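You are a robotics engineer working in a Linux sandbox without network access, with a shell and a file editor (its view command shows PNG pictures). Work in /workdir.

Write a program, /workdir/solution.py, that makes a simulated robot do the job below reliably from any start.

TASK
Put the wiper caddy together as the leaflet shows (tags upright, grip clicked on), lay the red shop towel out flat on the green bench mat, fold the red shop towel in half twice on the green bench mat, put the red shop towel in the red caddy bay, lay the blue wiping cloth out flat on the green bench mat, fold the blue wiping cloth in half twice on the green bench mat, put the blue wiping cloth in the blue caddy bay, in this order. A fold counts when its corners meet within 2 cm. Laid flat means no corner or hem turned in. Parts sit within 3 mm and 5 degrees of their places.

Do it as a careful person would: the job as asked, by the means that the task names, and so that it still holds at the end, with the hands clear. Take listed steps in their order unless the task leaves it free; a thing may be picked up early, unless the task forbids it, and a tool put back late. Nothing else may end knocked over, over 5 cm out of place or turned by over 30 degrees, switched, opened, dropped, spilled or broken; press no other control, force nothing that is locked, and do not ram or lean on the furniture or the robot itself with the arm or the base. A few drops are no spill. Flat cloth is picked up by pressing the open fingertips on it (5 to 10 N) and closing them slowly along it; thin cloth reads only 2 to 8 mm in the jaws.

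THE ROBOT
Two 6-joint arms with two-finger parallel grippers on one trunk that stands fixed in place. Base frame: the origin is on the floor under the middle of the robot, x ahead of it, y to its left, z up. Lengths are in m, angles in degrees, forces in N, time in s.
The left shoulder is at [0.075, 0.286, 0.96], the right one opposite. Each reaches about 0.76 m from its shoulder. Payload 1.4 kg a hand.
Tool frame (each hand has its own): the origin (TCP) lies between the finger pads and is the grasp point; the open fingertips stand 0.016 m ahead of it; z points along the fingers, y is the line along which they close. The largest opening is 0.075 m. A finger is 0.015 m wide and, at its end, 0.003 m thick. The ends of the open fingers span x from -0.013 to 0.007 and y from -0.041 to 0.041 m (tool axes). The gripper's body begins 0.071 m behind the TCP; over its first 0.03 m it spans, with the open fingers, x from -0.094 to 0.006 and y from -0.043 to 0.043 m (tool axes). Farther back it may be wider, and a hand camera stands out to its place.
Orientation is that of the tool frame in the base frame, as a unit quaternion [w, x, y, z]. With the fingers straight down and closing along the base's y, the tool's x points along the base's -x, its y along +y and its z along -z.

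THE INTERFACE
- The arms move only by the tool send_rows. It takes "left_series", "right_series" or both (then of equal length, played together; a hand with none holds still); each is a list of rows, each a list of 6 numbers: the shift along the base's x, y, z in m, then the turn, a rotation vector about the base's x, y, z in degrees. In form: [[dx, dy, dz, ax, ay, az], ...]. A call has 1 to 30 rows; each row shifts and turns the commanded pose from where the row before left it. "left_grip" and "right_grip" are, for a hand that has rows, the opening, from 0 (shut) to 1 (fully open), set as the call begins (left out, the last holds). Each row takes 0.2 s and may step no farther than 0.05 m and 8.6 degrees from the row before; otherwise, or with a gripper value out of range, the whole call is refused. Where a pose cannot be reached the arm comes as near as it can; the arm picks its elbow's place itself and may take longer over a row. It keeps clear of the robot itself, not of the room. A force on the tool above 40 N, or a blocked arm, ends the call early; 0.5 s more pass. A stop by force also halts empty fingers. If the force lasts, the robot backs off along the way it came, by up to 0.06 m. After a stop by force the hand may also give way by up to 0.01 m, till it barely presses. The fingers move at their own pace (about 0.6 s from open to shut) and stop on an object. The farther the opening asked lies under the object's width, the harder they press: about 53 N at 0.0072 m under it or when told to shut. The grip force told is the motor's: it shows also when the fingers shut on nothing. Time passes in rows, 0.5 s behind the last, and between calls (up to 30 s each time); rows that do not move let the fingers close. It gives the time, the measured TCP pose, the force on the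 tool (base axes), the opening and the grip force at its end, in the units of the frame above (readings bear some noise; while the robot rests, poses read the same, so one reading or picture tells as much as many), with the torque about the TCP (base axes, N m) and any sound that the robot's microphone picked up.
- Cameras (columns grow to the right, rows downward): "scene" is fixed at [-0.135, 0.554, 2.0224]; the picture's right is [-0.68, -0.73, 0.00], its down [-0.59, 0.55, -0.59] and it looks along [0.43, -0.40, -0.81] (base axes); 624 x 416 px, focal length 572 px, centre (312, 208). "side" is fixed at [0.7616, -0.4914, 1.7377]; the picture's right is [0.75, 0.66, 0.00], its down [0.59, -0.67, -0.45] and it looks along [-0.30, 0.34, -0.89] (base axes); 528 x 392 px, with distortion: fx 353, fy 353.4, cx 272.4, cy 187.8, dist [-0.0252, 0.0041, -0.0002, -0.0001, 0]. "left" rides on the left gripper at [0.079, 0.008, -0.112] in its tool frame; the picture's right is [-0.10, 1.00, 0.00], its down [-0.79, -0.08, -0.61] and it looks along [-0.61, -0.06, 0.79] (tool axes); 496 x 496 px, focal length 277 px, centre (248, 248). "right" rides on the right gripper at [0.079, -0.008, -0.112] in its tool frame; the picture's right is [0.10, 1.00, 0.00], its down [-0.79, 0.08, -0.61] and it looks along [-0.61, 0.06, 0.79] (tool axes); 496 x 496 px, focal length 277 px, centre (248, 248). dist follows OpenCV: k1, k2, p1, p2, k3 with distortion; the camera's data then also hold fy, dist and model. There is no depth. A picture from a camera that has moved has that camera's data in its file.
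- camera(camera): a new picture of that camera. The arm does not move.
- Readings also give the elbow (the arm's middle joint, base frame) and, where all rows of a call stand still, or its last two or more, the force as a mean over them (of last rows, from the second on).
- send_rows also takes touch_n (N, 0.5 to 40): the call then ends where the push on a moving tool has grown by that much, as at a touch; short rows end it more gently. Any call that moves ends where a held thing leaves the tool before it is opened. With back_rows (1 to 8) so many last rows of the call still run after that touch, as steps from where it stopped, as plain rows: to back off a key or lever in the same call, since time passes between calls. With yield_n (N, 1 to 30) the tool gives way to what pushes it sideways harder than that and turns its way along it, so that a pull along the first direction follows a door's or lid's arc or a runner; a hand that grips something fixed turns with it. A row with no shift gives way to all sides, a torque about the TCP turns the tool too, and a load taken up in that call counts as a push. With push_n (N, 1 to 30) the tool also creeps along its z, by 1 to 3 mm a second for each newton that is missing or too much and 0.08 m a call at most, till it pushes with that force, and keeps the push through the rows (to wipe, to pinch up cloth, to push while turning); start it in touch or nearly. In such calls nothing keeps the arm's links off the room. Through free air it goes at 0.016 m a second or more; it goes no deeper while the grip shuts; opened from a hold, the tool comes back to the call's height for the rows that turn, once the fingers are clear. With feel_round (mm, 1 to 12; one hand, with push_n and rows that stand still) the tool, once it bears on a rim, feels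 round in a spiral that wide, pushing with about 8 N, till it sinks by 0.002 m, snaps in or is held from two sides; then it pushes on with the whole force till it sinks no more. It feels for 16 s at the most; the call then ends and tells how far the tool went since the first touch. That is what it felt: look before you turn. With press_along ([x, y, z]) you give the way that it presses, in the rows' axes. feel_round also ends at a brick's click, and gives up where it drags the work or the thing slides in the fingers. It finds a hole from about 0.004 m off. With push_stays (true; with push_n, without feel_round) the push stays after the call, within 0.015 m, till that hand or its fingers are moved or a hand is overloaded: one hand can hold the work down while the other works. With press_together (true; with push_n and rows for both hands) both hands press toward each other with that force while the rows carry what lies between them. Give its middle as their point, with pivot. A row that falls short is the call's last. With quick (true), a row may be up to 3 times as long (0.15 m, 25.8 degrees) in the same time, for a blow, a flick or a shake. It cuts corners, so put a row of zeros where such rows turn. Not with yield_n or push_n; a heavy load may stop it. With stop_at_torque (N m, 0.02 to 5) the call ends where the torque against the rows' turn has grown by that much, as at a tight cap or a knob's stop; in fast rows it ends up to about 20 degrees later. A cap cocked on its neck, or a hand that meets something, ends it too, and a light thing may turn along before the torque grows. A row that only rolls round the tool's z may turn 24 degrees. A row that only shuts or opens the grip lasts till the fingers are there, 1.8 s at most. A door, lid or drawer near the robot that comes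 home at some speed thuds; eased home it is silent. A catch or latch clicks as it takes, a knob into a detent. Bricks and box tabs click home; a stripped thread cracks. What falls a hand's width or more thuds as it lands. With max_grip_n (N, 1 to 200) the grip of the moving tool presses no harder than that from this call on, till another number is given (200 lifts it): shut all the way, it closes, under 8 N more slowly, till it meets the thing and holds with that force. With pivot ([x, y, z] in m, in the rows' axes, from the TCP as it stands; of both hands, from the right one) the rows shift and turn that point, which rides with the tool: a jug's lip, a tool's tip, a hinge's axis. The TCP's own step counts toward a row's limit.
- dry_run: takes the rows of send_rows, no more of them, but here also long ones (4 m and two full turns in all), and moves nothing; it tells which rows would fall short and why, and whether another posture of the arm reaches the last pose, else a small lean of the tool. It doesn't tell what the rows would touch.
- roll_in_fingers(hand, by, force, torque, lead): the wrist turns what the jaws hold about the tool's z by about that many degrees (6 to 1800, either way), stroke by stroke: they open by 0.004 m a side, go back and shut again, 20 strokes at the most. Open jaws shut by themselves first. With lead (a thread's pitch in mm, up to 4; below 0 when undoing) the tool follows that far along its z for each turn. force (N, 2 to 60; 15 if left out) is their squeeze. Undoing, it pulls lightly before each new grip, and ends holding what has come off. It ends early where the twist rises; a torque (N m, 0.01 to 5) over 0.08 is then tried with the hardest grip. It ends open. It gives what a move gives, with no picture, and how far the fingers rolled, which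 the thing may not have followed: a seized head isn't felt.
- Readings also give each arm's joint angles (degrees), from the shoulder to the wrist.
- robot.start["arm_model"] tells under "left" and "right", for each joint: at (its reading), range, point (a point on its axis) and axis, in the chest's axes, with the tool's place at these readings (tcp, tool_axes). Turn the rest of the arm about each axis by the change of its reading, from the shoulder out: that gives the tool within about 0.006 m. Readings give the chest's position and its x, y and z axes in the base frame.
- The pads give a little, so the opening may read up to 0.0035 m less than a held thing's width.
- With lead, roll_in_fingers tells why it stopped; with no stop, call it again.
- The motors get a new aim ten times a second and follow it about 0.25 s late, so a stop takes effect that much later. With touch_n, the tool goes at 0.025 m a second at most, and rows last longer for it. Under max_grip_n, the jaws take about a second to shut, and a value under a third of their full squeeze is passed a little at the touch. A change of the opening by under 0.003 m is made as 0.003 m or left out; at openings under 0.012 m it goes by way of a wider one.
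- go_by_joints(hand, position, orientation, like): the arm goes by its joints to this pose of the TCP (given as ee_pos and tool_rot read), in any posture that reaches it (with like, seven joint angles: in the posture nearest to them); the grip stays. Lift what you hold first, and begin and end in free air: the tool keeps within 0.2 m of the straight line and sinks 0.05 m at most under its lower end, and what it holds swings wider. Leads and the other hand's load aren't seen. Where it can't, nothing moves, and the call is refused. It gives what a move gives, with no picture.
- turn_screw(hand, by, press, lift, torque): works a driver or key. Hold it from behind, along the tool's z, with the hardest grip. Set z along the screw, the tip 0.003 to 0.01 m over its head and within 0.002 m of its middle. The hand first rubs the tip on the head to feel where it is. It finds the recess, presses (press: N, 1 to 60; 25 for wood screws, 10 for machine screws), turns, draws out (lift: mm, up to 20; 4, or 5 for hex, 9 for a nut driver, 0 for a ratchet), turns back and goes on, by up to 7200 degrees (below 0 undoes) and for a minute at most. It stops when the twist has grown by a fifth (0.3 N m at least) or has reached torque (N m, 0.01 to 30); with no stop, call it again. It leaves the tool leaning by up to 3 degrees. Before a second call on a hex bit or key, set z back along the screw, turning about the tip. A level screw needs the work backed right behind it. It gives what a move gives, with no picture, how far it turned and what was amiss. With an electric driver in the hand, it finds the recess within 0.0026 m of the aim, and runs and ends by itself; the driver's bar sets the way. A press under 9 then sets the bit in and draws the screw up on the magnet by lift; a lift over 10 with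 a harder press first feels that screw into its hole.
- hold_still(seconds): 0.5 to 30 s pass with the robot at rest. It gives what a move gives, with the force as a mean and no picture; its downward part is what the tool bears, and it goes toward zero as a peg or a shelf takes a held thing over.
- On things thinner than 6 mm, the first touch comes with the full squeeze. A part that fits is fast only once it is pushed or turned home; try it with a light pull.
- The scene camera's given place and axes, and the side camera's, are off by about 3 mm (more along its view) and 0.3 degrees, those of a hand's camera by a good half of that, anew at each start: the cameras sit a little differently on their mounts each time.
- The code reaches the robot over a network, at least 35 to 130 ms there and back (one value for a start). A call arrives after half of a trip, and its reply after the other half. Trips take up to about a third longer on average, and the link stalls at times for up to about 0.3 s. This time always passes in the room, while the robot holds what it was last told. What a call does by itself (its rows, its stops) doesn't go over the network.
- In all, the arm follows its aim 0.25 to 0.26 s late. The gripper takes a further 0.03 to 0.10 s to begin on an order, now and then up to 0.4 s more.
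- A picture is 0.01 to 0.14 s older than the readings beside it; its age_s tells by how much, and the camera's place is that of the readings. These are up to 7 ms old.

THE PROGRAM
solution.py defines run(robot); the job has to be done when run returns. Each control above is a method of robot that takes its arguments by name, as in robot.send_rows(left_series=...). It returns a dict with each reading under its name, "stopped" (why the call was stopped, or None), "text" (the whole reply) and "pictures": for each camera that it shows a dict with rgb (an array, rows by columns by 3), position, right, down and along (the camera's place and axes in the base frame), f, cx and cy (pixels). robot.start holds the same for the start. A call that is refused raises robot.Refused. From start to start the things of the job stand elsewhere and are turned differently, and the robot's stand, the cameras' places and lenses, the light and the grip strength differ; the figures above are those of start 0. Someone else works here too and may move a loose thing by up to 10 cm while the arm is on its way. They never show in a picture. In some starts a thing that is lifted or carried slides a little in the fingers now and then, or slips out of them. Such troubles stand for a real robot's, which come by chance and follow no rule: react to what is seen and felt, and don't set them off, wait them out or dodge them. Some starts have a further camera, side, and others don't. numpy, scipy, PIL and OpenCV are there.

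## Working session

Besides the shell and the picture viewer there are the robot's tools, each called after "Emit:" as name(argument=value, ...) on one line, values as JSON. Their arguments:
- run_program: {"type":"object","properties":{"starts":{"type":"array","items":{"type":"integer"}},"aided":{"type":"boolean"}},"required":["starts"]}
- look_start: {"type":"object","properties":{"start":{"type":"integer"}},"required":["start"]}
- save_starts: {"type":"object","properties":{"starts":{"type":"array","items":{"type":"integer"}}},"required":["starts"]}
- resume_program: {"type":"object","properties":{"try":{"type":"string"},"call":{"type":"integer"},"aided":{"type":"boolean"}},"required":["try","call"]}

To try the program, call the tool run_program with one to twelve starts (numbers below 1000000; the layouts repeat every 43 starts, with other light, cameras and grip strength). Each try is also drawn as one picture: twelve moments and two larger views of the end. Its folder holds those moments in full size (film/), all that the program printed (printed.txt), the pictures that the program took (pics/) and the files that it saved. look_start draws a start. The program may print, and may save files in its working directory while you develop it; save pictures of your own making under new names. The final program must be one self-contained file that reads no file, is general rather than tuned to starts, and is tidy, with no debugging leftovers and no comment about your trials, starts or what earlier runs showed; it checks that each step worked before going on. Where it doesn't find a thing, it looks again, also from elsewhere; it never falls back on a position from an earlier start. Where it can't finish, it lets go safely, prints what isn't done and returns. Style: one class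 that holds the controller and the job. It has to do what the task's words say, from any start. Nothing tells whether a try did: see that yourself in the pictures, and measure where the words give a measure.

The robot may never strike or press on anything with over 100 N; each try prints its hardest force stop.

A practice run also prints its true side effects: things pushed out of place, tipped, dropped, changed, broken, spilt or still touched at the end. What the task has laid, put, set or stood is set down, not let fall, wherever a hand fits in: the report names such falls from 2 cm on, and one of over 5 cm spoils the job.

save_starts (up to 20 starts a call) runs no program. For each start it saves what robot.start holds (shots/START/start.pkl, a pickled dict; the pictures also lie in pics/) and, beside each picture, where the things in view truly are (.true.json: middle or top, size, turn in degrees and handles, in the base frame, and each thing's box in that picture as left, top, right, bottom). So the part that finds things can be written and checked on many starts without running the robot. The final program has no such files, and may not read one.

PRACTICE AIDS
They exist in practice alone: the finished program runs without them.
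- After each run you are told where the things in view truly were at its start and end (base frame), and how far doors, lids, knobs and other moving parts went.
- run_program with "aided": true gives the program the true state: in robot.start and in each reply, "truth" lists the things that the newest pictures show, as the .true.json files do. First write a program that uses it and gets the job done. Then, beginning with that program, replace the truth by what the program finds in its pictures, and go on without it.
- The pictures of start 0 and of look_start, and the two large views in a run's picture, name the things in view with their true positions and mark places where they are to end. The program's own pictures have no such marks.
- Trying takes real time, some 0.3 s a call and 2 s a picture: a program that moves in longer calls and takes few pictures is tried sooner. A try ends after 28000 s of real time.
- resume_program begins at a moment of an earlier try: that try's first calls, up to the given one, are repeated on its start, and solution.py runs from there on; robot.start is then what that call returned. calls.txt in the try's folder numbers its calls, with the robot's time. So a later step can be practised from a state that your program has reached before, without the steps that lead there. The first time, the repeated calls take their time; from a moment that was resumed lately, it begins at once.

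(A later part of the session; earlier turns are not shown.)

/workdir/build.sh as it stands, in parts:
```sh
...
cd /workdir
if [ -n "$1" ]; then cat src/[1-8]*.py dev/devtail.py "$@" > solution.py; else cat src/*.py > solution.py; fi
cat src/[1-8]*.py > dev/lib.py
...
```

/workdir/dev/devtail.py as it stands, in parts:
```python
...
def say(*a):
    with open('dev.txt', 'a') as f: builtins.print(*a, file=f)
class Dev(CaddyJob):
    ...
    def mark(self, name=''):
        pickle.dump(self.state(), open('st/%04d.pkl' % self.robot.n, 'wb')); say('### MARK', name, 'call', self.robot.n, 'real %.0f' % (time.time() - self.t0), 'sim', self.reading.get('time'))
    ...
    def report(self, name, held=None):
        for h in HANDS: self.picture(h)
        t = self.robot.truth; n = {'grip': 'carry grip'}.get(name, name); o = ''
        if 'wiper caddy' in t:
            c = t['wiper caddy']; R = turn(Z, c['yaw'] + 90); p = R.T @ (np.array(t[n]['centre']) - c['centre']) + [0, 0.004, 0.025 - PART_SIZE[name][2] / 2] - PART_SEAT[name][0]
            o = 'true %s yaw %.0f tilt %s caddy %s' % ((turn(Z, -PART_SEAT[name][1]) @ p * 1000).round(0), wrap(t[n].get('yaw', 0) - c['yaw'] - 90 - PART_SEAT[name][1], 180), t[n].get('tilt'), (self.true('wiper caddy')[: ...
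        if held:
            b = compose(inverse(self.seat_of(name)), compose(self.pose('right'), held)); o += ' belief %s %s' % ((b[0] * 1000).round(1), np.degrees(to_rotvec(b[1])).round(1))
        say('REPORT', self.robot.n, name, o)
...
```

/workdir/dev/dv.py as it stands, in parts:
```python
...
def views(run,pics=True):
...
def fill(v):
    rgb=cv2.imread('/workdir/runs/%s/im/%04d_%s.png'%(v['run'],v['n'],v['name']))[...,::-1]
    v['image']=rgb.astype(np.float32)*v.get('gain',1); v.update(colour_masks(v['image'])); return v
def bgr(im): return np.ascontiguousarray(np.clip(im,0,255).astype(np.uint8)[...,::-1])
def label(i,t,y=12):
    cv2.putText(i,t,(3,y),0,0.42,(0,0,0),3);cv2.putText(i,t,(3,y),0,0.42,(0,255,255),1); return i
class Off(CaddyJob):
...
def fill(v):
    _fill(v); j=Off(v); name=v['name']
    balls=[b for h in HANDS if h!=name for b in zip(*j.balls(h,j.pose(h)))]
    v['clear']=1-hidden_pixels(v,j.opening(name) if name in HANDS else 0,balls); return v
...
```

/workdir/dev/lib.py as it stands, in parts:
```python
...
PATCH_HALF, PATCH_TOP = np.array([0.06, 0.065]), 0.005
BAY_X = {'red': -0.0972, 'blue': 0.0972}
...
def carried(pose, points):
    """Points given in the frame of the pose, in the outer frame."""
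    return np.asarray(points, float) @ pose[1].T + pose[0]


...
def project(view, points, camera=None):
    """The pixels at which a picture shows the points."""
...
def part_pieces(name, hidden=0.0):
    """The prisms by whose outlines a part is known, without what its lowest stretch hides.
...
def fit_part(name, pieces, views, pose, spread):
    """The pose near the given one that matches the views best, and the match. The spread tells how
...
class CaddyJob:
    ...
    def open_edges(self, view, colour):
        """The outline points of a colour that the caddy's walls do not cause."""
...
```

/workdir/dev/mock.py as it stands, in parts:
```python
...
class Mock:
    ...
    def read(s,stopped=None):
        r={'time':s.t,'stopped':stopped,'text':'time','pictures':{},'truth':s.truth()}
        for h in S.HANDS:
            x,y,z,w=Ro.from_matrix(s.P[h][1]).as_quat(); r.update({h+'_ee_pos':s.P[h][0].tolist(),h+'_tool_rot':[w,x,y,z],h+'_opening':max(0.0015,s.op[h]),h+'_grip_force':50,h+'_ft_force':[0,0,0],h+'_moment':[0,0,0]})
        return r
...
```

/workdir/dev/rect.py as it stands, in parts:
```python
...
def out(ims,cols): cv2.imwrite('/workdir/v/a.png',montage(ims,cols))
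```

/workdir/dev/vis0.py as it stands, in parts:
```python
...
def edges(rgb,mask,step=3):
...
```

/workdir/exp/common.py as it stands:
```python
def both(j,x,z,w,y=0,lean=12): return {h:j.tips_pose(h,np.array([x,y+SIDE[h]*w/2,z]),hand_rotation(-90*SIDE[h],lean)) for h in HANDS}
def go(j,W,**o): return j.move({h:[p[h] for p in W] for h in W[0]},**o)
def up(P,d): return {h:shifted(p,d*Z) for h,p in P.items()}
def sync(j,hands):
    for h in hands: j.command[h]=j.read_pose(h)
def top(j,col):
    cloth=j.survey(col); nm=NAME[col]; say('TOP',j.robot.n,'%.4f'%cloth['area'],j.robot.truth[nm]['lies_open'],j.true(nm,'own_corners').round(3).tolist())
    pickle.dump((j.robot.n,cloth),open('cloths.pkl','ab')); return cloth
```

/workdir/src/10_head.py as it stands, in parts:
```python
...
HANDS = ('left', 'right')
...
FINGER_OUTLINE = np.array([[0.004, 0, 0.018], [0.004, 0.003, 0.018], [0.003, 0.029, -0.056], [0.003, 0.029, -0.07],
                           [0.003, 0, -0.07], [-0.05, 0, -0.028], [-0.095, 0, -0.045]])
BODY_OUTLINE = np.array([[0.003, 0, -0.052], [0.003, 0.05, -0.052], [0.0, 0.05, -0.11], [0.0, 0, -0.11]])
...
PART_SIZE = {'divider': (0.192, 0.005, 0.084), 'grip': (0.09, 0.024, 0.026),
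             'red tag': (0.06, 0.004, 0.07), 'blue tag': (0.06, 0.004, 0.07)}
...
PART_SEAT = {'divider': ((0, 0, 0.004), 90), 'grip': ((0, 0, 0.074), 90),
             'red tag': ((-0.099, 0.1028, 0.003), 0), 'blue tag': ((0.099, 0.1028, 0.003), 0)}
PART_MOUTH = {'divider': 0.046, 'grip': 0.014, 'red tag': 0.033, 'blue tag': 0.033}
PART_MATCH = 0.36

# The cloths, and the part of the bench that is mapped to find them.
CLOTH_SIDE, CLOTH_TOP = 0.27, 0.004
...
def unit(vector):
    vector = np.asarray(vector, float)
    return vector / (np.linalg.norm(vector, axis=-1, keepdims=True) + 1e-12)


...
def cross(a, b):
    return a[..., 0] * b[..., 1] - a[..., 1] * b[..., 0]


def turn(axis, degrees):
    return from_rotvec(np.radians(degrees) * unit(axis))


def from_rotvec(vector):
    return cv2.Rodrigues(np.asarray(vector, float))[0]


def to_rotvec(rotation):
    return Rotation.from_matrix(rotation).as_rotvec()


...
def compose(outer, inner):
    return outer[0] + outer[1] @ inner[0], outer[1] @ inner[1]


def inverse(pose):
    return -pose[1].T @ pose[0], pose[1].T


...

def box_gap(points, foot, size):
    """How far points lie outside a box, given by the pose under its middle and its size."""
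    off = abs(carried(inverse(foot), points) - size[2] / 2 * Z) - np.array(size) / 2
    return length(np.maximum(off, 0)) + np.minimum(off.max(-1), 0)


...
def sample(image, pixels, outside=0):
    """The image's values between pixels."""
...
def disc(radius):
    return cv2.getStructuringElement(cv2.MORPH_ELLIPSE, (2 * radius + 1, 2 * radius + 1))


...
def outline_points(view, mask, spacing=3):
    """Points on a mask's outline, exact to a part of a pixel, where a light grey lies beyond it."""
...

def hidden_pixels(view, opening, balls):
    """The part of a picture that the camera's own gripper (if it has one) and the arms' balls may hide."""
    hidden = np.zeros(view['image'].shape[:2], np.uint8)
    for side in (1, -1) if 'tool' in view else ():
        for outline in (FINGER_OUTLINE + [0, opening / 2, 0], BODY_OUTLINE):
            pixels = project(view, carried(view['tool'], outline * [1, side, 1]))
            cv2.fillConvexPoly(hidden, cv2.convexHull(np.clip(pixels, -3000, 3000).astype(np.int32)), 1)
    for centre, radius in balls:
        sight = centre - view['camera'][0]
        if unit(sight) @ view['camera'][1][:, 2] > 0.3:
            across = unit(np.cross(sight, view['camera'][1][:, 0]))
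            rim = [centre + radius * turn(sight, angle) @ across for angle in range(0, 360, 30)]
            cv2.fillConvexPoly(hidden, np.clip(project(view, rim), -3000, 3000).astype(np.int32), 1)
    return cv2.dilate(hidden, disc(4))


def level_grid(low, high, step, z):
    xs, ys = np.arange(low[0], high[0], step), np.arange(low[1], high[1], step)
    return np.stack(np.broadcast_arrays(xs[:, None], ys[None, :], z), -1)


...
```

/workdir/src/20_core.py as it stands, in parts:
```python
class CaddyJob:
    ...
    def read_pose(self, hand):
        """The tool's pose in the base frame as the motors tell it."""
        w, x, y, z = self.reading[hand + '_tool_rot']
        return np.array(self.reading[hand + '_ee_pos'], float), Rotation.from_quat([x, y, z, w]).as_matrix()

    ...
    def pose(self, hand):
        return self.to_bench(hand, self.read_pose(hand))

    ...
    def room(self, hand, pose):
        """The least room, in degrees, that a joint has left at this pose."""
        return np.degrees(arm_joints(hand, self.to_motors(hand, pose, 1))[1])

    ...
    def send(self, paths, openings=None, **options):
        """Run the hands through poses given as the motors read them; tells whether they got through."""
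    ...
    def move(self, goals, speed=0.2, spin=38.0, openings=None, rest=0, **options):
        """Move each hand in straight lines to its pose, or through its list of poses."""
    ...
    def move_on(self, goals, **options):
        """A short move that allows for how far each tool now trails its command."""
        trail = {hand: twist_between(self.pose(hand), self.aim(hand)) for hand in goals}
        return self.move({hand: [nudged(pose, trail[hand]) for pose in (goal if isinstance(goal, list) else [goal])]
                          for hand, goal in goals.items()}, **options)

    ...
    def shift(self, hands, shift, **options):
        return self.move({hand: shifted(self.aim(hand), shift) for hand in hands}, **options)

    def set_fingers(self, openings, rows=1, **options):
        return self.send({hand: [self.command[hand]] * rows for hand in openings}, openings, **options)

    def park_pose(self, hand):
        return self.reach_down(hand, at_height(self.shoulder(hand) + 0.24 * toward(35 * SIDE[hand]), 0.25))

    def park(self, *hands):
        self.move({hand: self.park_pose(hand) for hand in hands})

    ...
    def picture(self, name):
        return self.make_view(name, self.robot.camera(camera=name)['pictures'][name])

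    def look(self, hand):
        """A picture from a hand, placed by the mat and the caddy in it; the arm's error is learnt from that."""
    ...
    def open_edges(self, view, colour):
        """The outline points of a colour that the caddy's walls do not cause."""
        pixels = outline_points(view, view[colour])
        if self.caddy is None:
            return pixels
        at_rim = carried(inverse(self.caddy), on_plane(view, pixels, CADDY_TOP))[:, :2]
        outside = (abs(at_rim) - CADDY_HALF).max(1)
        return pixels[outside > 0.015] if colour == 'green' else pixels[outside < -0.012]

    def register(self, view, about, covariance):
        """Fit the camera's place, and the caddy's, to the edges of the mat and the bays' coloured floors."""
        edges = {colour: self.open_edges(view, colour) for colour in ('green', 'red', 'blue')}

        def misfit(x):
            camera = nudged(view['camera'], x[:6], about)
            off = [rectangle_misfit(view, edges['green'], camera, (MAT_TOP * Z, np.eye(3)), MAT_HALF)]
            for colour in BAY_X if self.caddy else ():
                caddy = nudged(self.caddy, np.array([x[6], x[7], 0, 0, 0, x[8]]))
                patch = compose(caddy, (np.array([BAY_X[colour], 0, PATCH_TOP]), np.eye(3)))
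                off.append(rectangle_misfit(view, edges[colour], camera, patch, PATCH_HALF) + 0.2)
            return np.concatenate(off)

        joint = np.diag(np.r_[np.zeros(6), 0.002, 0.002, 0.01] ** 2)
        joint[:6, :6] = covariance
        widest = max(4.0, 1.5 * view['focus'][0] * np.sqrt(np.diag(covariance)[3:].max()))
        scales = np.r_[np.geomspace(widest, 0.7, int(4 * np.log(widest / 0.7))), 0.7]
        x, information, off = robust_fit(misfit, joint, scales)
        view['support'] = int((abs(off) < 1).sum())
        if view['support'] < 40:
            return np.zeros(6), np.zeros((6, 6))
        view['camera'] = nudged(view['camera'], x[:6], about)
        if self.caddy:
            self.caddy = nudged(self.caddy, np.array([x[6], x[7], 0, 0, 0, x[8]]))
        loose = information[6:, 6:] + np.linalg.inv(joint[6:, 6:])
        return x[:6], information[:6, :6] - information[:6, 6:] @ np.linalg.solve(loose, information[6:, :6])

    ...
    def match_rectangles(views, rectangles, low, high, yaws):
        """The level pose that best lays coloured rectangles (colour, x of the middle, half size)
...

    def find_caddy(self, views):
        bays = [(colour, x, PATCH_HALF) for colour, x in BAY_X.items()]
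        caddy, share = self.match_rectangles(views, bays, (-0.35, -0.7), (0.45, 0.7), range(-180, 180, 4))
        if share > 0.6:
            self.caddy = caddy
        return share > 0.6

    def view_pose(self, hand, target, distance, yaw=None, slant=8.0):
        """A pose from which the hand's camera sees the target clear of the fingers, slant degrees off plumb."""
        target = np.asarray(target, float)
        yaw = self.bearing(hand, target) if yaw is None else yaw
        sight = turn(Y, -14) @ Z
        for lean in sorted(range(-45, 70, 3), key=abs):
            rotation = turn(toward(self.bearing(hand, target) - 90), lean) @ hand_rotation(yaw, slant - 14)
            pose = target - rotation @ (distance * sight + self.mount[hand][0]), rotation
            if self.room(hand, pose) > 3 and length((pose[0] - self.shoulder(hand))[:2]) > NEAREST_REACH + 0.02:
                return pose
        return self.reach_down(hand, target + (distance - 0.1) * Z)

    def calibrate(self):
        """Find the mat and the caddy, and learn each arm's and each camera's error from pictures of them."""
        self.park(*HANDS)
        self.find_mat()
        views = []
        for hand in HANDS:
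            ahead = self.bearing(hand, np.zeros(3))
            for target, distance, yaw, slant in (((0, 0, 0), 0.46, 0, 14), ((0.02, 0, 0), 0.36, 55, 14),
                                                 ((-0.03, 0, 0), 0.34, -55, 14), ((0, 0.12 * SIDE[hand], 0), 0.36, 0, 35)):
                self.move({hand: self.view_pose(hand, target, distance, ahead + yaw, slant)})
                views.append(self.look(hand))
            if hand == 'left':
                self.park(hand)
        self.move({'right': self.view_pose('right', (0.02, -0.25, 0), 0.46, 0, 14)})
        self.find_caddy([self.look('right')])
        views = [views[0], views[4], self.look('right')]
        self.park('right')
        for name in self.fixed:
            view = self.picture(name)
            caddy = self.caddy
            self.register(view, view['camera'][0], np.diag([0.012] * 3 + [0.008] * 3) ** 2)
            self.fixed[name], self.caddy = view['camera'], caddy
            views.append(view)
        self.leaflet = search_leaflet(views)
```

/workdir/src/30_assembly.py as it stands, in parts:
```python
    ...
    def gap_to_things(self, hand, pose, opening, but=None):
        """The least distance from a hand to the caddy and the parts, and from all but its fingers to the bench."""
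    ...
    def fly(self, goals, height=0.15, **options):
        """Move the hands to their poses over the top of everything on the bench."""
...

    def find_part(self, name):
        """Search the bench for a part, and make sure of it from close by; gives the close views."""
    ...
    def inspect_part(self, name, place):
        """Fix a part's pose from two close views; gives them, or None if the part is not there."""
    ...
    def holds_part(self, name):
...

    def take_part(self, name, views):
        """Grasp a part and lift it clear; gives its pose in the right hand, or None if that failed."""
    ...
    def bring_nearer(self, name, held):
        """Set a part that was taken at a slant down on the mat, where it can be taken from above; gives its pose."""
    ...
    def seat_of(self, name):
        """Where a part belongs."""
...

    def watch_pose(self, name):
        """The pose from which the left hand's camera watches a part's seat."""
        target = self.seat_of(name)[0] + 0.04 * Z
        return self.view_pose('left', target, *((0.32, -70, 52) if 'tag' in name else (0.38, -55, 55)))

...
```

```bash
cd /workdir && cat dev/crop.py dev/dv.py dev/rect.py tools/mont.py | head -150
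```

```text
"""crop.py run cols size x y z half n..."""
from dv import *
V=views(sys.argv[1],False); S=int(sys.argv[3]); p=np.array(sys.argv[4:7],float); half=float(sys.argv[7]); ims=[]
for n in map(int,sys.argv[8:]):
    v=fill(V[n]); c=project(v,p); r=half/((p-v['camera'][0])@v['camera'][1][:,2])*v['focus'][0]; k=S/2/r
    ims.append(label(cv2.warpAffine(bgr(v['image']),np.array([[k,0,S/2-k*c[0]],[0,k,S/2-k*c[1]]]),(S,S),flags=cv2.INTER_CUBIC),'%d %s'%(n,v['name'])))
cv2.imwrite('/workdir/v/a.png',montage(ims,int(sys.argv[2])))
import sys,pickle,cv2,numpy as np
sys.path.insert(0,'/workdir/dev'); sys.path.insert(0,'/workdir/tools')
from lib import *
from mont import montage
from logbot import load
np.set_printoptions(precision=4,suppress=True,linewidth=200)
def views(run,pics=True):
    out={}
    with open('/workdir/runs/%s/views.pkl'%run,'rb') as f:
        while True:
            try: v=pickle.load(f)
            except Exception: break
            out[v['n']]=v
    for v in out.values(): v['run']=run; v['gain']=next((u['gain'] for u in out.values() if u['name']==v['name'] and u.get('gain') is not None),1)
    if pics:
        for v in out.values(): fill(v)
    return out
def fill(v):
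    rgb=cv2.imread('/workdir/runs/%s/im/%04d_%s.png'%(v['run'],v['n'],v['name']))[...,::-1]
    v['image']=rgb.astype(np.float32)*v.get('gain',1); v.update(colour_masks(v['image'])); return v
def bgr(im): return np.ascontiguousarray(np.clip(im,0,255).astype(np.uint8)[...,::-1])
def label(i,t,y=12):
    cv2.putText(i,t,(3,y),0,0.42,(0,0,0),3);cv2.putText(i,t,(3,y),0,0.42,(0,255,255),1); return i
class Off(CaddyJob):
    def __init__(s,v):
        s.bench=v['bench']; s.caddy=v['caddy']; s.v=v
        s.play={h:np.zeros(6) for h in HANDS}; s.error={h:np.zeros(len(ERROR_SPREAD)) for h in HANDS}
    def pose(s,h): return s.v['hands'][h][0]
    def opening(s,h): return s.v['hands'][h][1]
_fill=fill
def fill(v):
    _fill(v); j=Off(v); name=v['name']
    balls=[b for h in HANDS if h!=name for b in zip(*j.balls(h,j.pose(h)))]
    v['clear']=1-hidden_pixels(v,j.opening(name) if name in HANDS else 0,balls); return v
def true(v,name,key='centre'): return np.array(v['truth'][name][key])-np.array(v['truth']['green bench mat']['top'])+MAT_TOP*Z
NAME = {'red': 'red shop towel', 'blue': 'blue wiping cloth'}
from dv import *
def rect(v,frame,o,a,b,ra,rb,step=0.00025,gain=1.0,tick=0.01):
    """plane through o spanned by a (right), b (up), in frame"""
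    A=np.arange(ra[0],ra[1],step); B=np.arange(rb[1],rb[0],-step)
    P=np.array(o)+A[None,:,None]*np.array(a)+B[:,None,None]*np.array(b)
    im=cv2.remap(v['image'],project(v,carried(frame,P)).astype(np.float32),None,cv2.INTER_CUBIC); im=bgr(255*(np.clip(im,0,255)/255)**(1/gain))
    for t in np.arange(np.ceil(ra[0]/tick),ra[1]/tick): x=int((t*tick-ra[0])/step); cv2.line(im,(x,im.shape[0]-8),(x,im.shape[0]),(0,255,0),1); cv2.putText(im,'%d'%round(t*tick*1000),(x-8,im.shape[0]-10),0,0.3,(0,255,255))
    for t in np.arange(np.ceil(rb[0]/tick),rb[1]/tick):
        y=int((rb[1]-t*tick)/step); cv2.line(im,(0,y),(8,y),(0,255,0),1); cv2.putText(im,'%d'%round(t*tick*1000),(10,y+3),0,0.3,(0,255,255))
        for u in np.arange(np.ceil(ra[0]/tick),ra[1]/tick): cv2.circle(im,(int((u*tick-ra[0])/step),y),0,(0,255,0))
    return label(im,str(v['n']))
def part(v,n): return at_height(true(v,n),0),turn(Z,v['truth'][n]['yaw'])
def shots(run):
    S={}
    for l in open('/workdir/runs/%s/dev.txt'%run):
        if l.startswith('SHOT'): S.setdefault(l.split()[1],[]).append(int(l.split()[2]))
    return S
def crop(v,p,half,S,gain=1.0):
    c=project(v,p); r=half/((p-v['camera'][0])@v['camera'][1][:,2])*v['focus'][0]; k=S/2/r
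    return label(cv2.warpAffine(bgr(255*(np.clip(v['image'],0,255)/255)**(1/gain)),np.array([[-k,0,S/2+k*c[0]],[0,-k,S/2+k*c[1]]]),(S,S),flags=cv2.INTER_CUBIC),'%s %d'%(v['run'][9:],v['n'])),lambda q:(S/2-k*(project(v,q)-c))
def out(ims,cols): cv2.imwrite('/workdir/v/a.png',montage(ims,cols))
import sys,cv2,numpy as np
def montage(ims,cols,scale=1):
    h=max(i.shape[0] for i in ims); w=max(i.shape[1] for i in ims)
    rows=(len(ims)+cols-1)//cols
    M=np.zeros((rows*h,cols*w,3),np.uint8)
    for k,i in enumerate(ims):
        if i.ndim==2: i=cv2.cvtColor(i,cv2.COLOR_GRAY2BGR)
        r,c=divmod(k,cols); M[r*h:r*h+i.shape[0],c*w:c*w+i.shape[1]]=i
    if scale!=1: M=cv2.resize(M,None,fx=scale,fy=scale,interpolation=cv2.INTER_AREA if scale<1 else cv2.INTER_CUBIC)
    return M
if __name__=='__main__':
    out,cols,scale=sys.argv[1],int(sys.argv[2]),float(sys.argv[3])
    ims=[]
    for f in sys.argv[4:]:
        i=cv2.imread(f)
        if scale!=1: i=cv2.resize(i,None,fx=scale,fy=scale,interpolation=cv2.INTER_AREA if scale<1 else cv2.INTER_CUBIC)
        lab='/'.join([p for p in f.split('/') if p not in('pics','film','shots')][-2:])[:-4]
        cv2.putText(i,lab,(3,12),0,0.42,(0,0,0),3);cv2.putText(i,lab,(3,12),0,0.42,(0,255,255),1); ims.append(i)
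    cv2.imwrite(out,montage(ims,cols))
```

View /workdir/runs/018_start1/film.png

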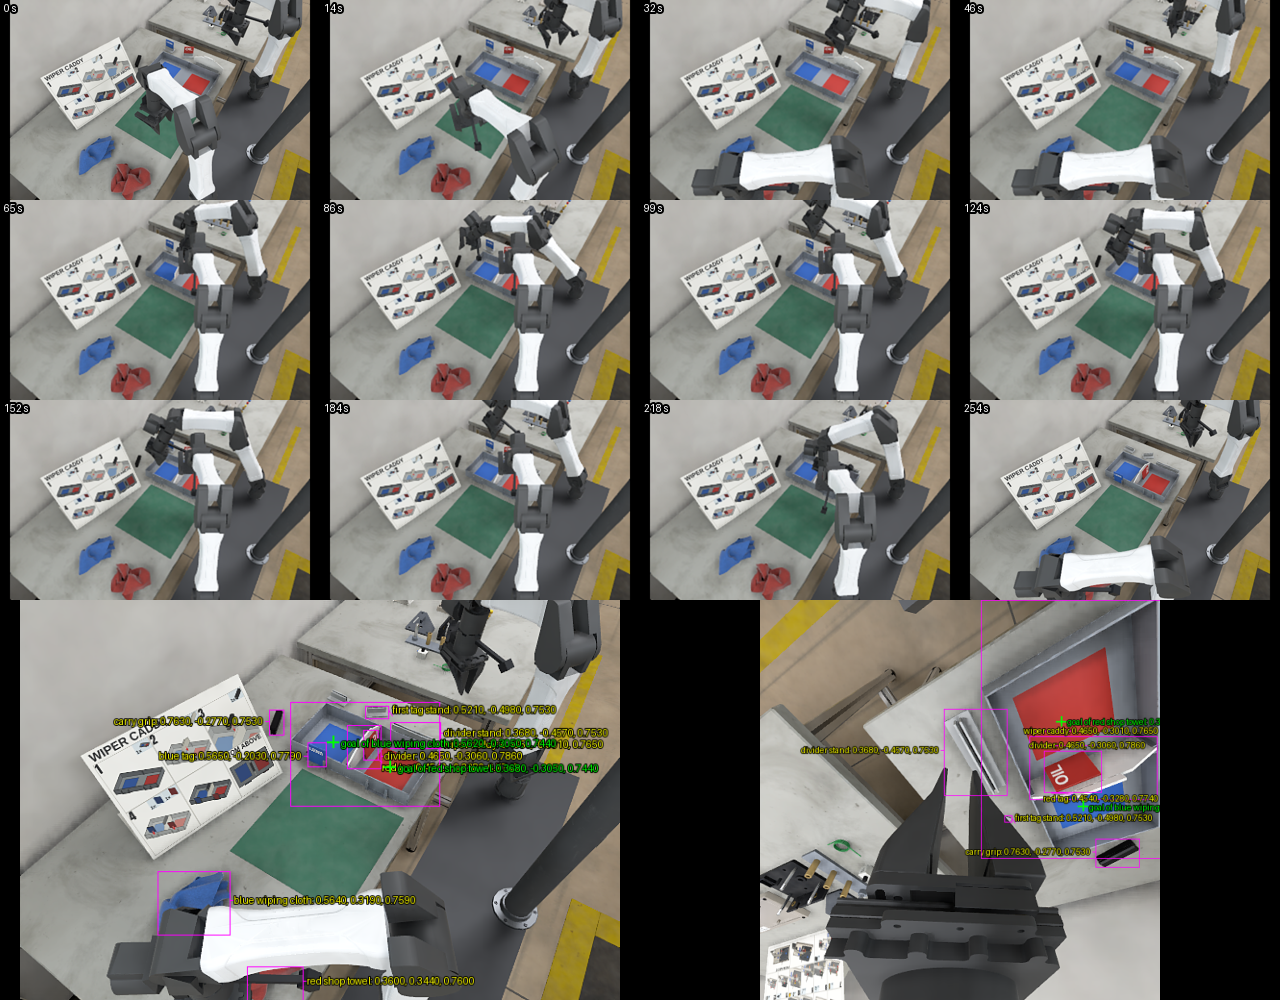

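```bash
cd /workdir && for f in $(grep -rl "left the tool" runs/0{08,10,12,15,16}*/dev.txt); do echo $f $(grep -c "^[0-9].*left the tool" $f) $(tail -n 50 $f | grep -o "t=[0-9]*" | tail -1) $(grep "^[0-9].*left the tool" $f | grep -o "t=[0-9]*" | tr '\n' ' '); done; ls -d runs/0{08,10,12,15,16}* | tr '\n' ' '
```

```text
runs/008_start0/dev.txt 1 t=173 t=73
runs/008_start2/dev.txt 2 t=166 t=71 t=90
runs/008_start4/dev.txt 1 t=180 t=45
runs/008_start5/dev.txt 2 t=195 t=170 t=189
runs/008_start7/dev.txt 1 t=175 t=141
runs/010_start9/dev.txt 6 t=474 t=207 t=216 t=226 t=266 t=277 t=354
runs/012_start1/dev.txt 1 t=238 t=186
runs/012_start2/dev.txt 1 t=242 t=109
runs/012_start3/dev.txt 2 t=270 t=88 t=108
runs/012_start6/dev.txt 1 t=259 t=194
runs/012_start7/dev.txt 1 t=254 t=82
runs/012_start9/dev.txt 2 t=244 t=131 t=235
runs/015_start12/dev.txt 3 t=324 t=159 t=167 t=202
runs/015_start16/dev.txt 2 t=329 t=147 t=236
runs/015_start18/dev.txt 1 t=286 t=106
runs/015_start19/dev.txt 1 t=317 t=113
runs/015_start22/dev.txt 2 t=308 t=134 t=262
runs/015_start23/dev.txt 1 t=332 t=207
runs/016_start0/dev.txt 1 t=308 t=129
runs/016_start11/dev.txt 1 t=317 t=205
runs/016_start3/dev.txt 2 t=304 t=272 t=283
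runs/016_start4/dev.txt 2 t=330 t=229 t=302
runs/016_start5/dev.txt 2 t=339 t=113 t=314
runs/016_start7/dev.txt 3 t=347 t=81 t=109 t=150
runs/016_start9/dev.txt 1 t=301 t=261
runs/008_start0 runs/008_start1 runs/008_start10 runs/008_start11 runs/008_start2 runs/008_start3 runs/008_start4 runs/008_start5 runs/008_start6 runs/008_start7 runs/008_start8 runs/008_start9 runs/010_start9 runs/012_start0 runs/012_start1 runs/012_start10 runs/012_start11 runs/012_start2 runs/012_start3 runs/012_start4 runs/012_start5 runs/012_start6 runs/012_start7 runs/012_start8 runs/012_start9 runs/015_start12 runs/015_start13 runs/015_start14 runs/015_start15 runs/015_start16 runs/015_start17 runs/015_start18 runs/015_start19 runs/015_start20 runs/015_start21 runs/015_start22 runs/015_start23 runs/016_start0 runs/016_start1 runs/016_start10 runs/016_start11 runs/016_start2 runs/016_start3 runs/016_start4 runs/016_start5 runs/016_start6 runs/016_start7 runs/016_start8 runs/016_start9 
```

```bash
cd /workdir && cat > dev/t20.py <<'E'
from rect import *
import re
ims=[]
for run,name in (('018_start9','divider'),('018_start9','red tag'),('018_start1','blue tag')):
    L=open('/workdir/runs/%s/dev.txt'%run).read().split('\n'); k=next(i for i,l in enumerate(L) if l.startswith('INHAND '+name)); n=int(L[k-2].split()[0])
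    V=views(run,False); print(L[k-2]); print(L[k-1])
    for m in (n,n+1):
        v=fill(V[m]); im=bgr(v['image']); j=Off(v)
        for c in ('green','red','blue'):
            for p in j.open_edges(v,c): cv2.circle(im,tuple(p.round().astype(int)),0,(0,255,255))
        for colour in BAY_X:
            P=carried(v['caddy'],[[BAY_X[colour]+a*PATCH_HALF[0],b*PATCH_HALF[1],PATCH_TOP] for a,b in ((1,1),(1,-1),(-1,-1),(-1,1))])
            for p in project(v,P): cv2.circle(im,tuple(p.round().astype(int)),2,(0,255,0))
        ims.append(label(im[::-1,::-1].copy(),run+' %d'%m))
out(ims[0::2]+ims[1::2],3)
E
cd dev && python3 t20.py
```

```text
48 look left support 149 innov [ 2.2  1.  -1.2] [ 0.33 -0.   -0.08] caddy [  39.9 -304.3] -0.06
49 look right support 361 innov [ 0.   1.1 -0.4] [-0.42 -0.05 -0.06] caddy [  39.8 -304.5] 0.12
181 look left support 168 innov [-1.1  0.3  0.1] [ 0.17 -0.04 -0.11] caddy [  39.3 -304.7] 0.14
182 look right support 366 innov [0.5 1.  0.5] [0.25 0.15 0.09] caddy [  39.5 -304.3] -0.03
191 look left support 186 innov [ 1.4 -0.5  3.8] [-0.26 -0.4  -0.3 ] caddy [  41.7 -303.5] 0.24
192 look right support 193 innov [-2.1  2.4  0.7] [-0.08  0.07  0.06] caddy [  40.2 -303.9] -0.07
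```

View /workdir/v/a.png

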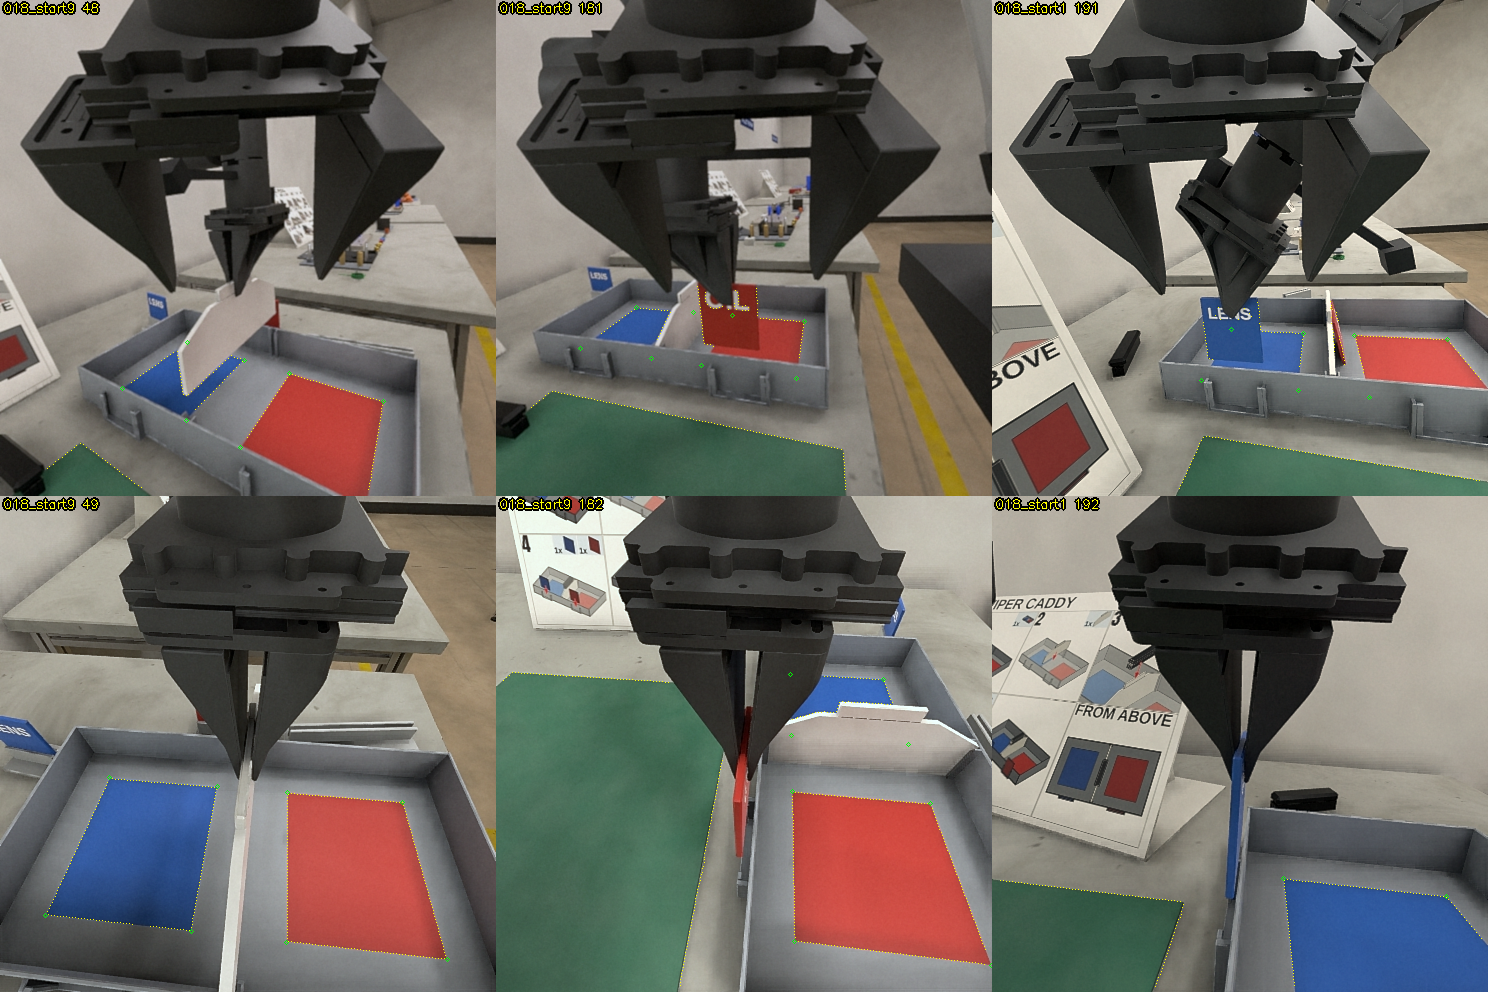

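```bash
cd /workdir && python3 - <<'E'
s=open('src/30_assembly.py').read()
a=s.index("    def watch_pose")
s=s[:a]+'''    def held_for(self, place, held):
        """How the hand holds a part, counted that way round in which it best reaches a place with it."""
        across = np.sign(held[1][1, 1]) * Y
        held = held[0] * [1, 0, 1], from_rotvec(np.cross(held[1][:, 1], across)) @ held[1]
        return max((compose(held, (np.zeros(3), turn(Z, way))) for way in (0, 180)),
                   key=lambda held: self.room('right', compose(place, inverse(held))))

    def show_part(self, name, held):
        """Hold a part over the mat, and give its pose in the hand as both hands' cameras show it."""
        place = np.array([0.04, -0.07, 0.025]), np.eye(3)
        held = self.held_for(place, held)
        self.fly({'right': compose(place, inverse(held)), 'left': self.view_pose('left', place[0], 0.32, -70, 45)}, CARRY_HEIGHT)
        views = [self.look(hand) for hand in HANDS]
        self.park('left')
        tool = views[1]['tool']
        fits = [fit_part(name, part_pieces(name), views, compose(tool, held), np.array([0.003 * k, 0.001, 0.003 * k, 0.01, 0.04 * k, 0.01]))
                for k in (1, 3)]
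        say('INHAND', name, [round(float(f[1]), 2) for f in fits], *[((compose(inverse(compose(tool, held)), f[0])[0] * 1000).round(1), np.degrees(to_rotvec(compose(tool, held)[1].T @ f[0][1])).round(1)) for f in fits])
        place, match = fits[int(fits[1][1] > fits[0][1] + 0.04)]
        return compose(inverse(tool), place) if match > PART_MATCH - 0.1 else held

    def fit_in(self, name, held):
        """Carry the part in the right hand to its seat and put it in; tells whether it went in."""
        held = self.held_for(self.seat_of(name), held)
        corner, mouth = PART_SIZE[name][0] / 2 * X, PART_MOUTH[name]

        def tool(along, aside, height, rise=0.0):
            tilt = from_rotvec(rise / PART_SIZE[name][0] * Y)
            return compose(compose(self.seat_of(name), (corner + [along, aside, height] - tilt @ corner, tilt)), inverse(held))

        def down_to(height):
            off = carried(inverse(self.seat_of(name)), compose(self.pose('right'), held)[0])
            return self.holds_part(name) and off[2] < height and abs(off[1]) < 0.0045 and abs(off[0]) < 0.0065

        self.fly({'right': tool(0, 0, mouth + 0.025)}, CARRY_HEIGHT)
        if not self.holds_part(name):
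            return False
        self.parts[name] = compose(self.pose('right'), held)
        in_place = self.look('right')['caddy in place']
        del self.parts[name]
        if not in_place:
            self.find_caddy()
            return False
        self.report(name, held)
        if name == 'grip':
            self.move({'right': tool(0, 0, mouth + 0.008)}, speed=0.05)
            self.move_on({'right': tool(0, 0, mouth + 0.002)}, speed=0.03)
            self.report(name, held)
            self.move_on({'right': tool(0, 0, mouth - 0.005)}, speed=0.03)
            self.report(name, held)
            self.send({'right': [self.command['right']] * 5}, push_n=25, feel_round=4)
            self.command['right'] = self.read_pose('right')
            self.report(name, held)
            went_in = down_to(0.004)
        else:
            lead, wall = (0.0035, 0.0) if name == 'divider' else (0.006, 0.005)
            self.move({'right': tool(-lead, wall, mouth + 0.011, 0.012)}, speed=0.05)
            self.move_on({'right': tool(-lead, wall, mouth + 0.005, 0.012)}, speed=0.03)
            self.report(name, held)
            self.move_on({'right': [tool(-lead, -wall, mouth + 0.005, 0.012), tool(-lead, -wall, mouth - 0.006, 0.012),
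                                    tool(0.005, -wall, mouth - 0.006, 0.012), tool(0.004, -wall, mouth - 0.008),
                                    tool(0, 0, mouth - 0.014)]}, speed=0.02, spin=8)
            self.report(name, held)
            lowest = next(h for h in np.arange(-0.003, mouth, 0.002) if self.gap_to_things('right', tool(0, 0, h), 0.01) > 0.001)
            went_in = down_to(mouth - 0.007) and self.move({'right': tool(0, 0, lowest)}, speed=0.03) and down_to(max(lowest, 0) + 0.007)
            self.report(name, held)
        if not went_in:
            self.move({'right': tool(0, 0, mouth + 0.02)}, speed=0.04)
        return went_in

    def off_seat(self, name):
        """How far a part is seen to be from its seat, as a twist in the seat's axes; None if it is not seen there."""
        seat, views = self.seat_of(name), []
        top = carried(seat, PART_SIZE[name][2] * Z)
        for yaw, slant in ((50, 40), (95, 20)) if 'tag' in name else ((-35, 35), (35, 35)):
            self.fly({'right': self.view_pose('right', top, 0.22, yaw, slant)}, openings={'right': 0.03})
            views.append(self.look('right'))
        place, match = fit_part(name, part_pieces(name, 0.05), views, self.seat_of(name), np.array([0.002, 0.001, 0.005, 0.01, 0.05, 0.01]))
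        off = compose(inverse(self.seat_of(name)), place)
        say('SEAT', name, round(match, 2), (off[0] * 1000).round(1), np.degrees(to_rotvec(off[1])).round(1))
        return np.r_[off[0], to_rotvec(off[1])] if match > PART_MATCH - 0.1 else None

    def assemble(self, name):
        views = self.find_part(name)
        for _ in range(5):
            held = self.take_part(name, views)
            if held and name == 'grip' and self.pose('right')[1][2, 2] > -0.998:
                views = self.inspect_part(name, self.bring_nearer(name, held)) or self.find_part(name)
                continue
            self.mark('taken')
            for attempt in range(4 if held else 0):
                if self.fit_in(name, self.show_part(name, held) if attempt or self.always_show else held):
                    self.set_fingers({'right': PART_SIZE[name][1] + 0.012})
                    self.shift(['right'], 0.04 * Z, speed=0.08)
                    self.parts[name] = self.seat_of(name)
                    return self.off_seat(name)
                if not self.holds_part(name):
                    say('DROPPED', name)
                    return False
            self.overview = []
            views = self.find_part(name)
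'''
open('src/30_assembly.py','w').write(s)
s=open('src/10_head.py').read()
s=s.replace("PART_MATCH = 0.36\n","PART_MATCH = 0.36\nCARRY_HEIGHT = 0.185\n").replace("(-0.099, 0.1028, 0.003)","(-0.0997, 0.1028, 0.004)").replace("(0.099, 0.1028, 0.003)","(0.0997, 0.1028, 0.004)").replace("'red tag': 0.033, 'blue tag': 0.033","'red tag': 0.032, 'blue tag': 0.032")
s=s.replace('''def box_gap(''','''def box_corners(foot, size):
    return carried(foot, np.array(list(itertools.product((-0.5, 0.5), (-0.5, 0.5), (0, 1)))) * size)


def box_gap(''')
s=s.replace('''def hidden_pixels(view, opening, balls):''','''def covered(view, bodies):
    """The part of a picture that convex bodies, each given by its corners, cover, with a margin."""
    mask = np.zeros(view['image'].shape[:2], np.uint8)
    for corners in bodies:
        if (unit(corners - view['camera'][0]) @ view['camera'][1][:, 2]).mean() > 0.3:
            cv2.fillConvexPoly(mask, cv2.convexHull(np.clip(project(view, corners), -3000, 3000).astype(np.int32)), 1)
    return cv2.dilate(mask, disc(4))


def hidden_pixels(view, opening, balls):''')
a=s.index("    hidden = np.zeros(view['image'].shape[:2], np.uint8)"); b=s.index("def level_grid")
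s=s[:a]+'''    bodies = [carried(view['tool'], outline * [1, side, 1]) for side in ((1, -1) if 'tool' in view else ())
              for outline in (FINGER_OUTLINE + [0, opening / 2, 0], BODY_OUTLINE)]
    for centre, radius in balls:
        sight = centre - view['camera'][0]
        across = unit(np.cross(sight, view['camera'][1][:, 0]))
        bodies.append(np.array([centre + radius * turn(sight, angle) @ across for angle in range(0, 360, 30)]))
    return covered(view, bodies)


'''+s[b:]
open('src/10_head.py','w').write(s)
s=open('src/20_core.py').read()
s=s.replace('''        """The outline points of a colour that the caddy's walls do not cause."""
        pixels = outline_points(view, view[colour])
        if self.caddy is None:
            return pixels
''','''        """The outline points of a colour that the caddy's walls and parts do not cause."""
        pixels = outline_points(view, view[colour])
        if self.caddy is None or not len(pixels):
            return pixels
        parts = covered(view, [box_corners(place, PART_SIZE[name]) for name, place in self.parts.items()])
        pixels = pixels[sample(parts, pixels) == 0]
''')
s=s.replace('''        view['support'] = int((abs(off) < 1).sum())
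''','''        view['support'] = int((abs(off) < 1).sum())
        view['caddy in place'] = (abs(off[len(edges['green']):]) < 1).sum() > 20 + 0.5 * len(off[len(edges['green']):])
''')
a=s.index("    def find_caddy"); b=s.index("    def view_pose")
s=s[:a]+'''    def find_caddy(self):
        """Find the caddy by the coloured floors of its bays; gives a view of it."""
        bays = [(colour, x, PATCH_HALF) for colour, x in BAY_X.items()]
        for target in ((0.02, -0.25, 0), (0.1, -0.36, 0), (0.0, -0.14, 0)):
            self.fly({'right': self.view_pose('right', target, 0.46, 0, 14)})
            self.caddy = None
            caddy, share = self.match_rectangles([self.look('right')], bays, (-0.35, -0.7), (0.45, 0.7), range(-180, 180, 4))
            if share > 0.6:
                self.caddy = caddy
                return self.look('right')
        raise RuntimeError('the caddy is not to be seen')

'''+s[b:]
s=s.replace('''        self.move({'right': self.view_pose('right', (0.02, -0.25, 0), 0.46, 0, 14)})
        self.find_caddy([self.look('right')])
        views = [views[0], views[4], self.look('right')]
''','''        views = [views[0], views[4], self.find_caddy()]
''')
open('src/20_core.py','w').write(s)
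s=open('dev/devtail.py').read()
s=s.replace("        for h in HANDS: self.picture(h)\n        t = self.robot.truth","        self.picture('right')\n        t = self.robot.truth")
open('dev/devtail.py','w').write(s)
E
cat > exp/e11.py <<'E'
def run(robot):
    j=Dev(robot); j.calibrate(); j.mark('cal'); j.always_show=int(os.getcwd().split('start')[-1])%3==2
    for name in PART_SIZE:
        try: say('DONE',name,j.assemble(name) is not None); j.report(name)
        except RuntimeError as e: say('ERR',e)
        j.mark(name)
    j.fly({h:j.park_pose(h) for h in HANDS}); j.mark('end')
E
./build.sh exp/common.py exp/e11.py && timeout 300 python3 dev/mock.py 0 2>&1 | tail -5
```

```text
ok sim 244 real 38
```

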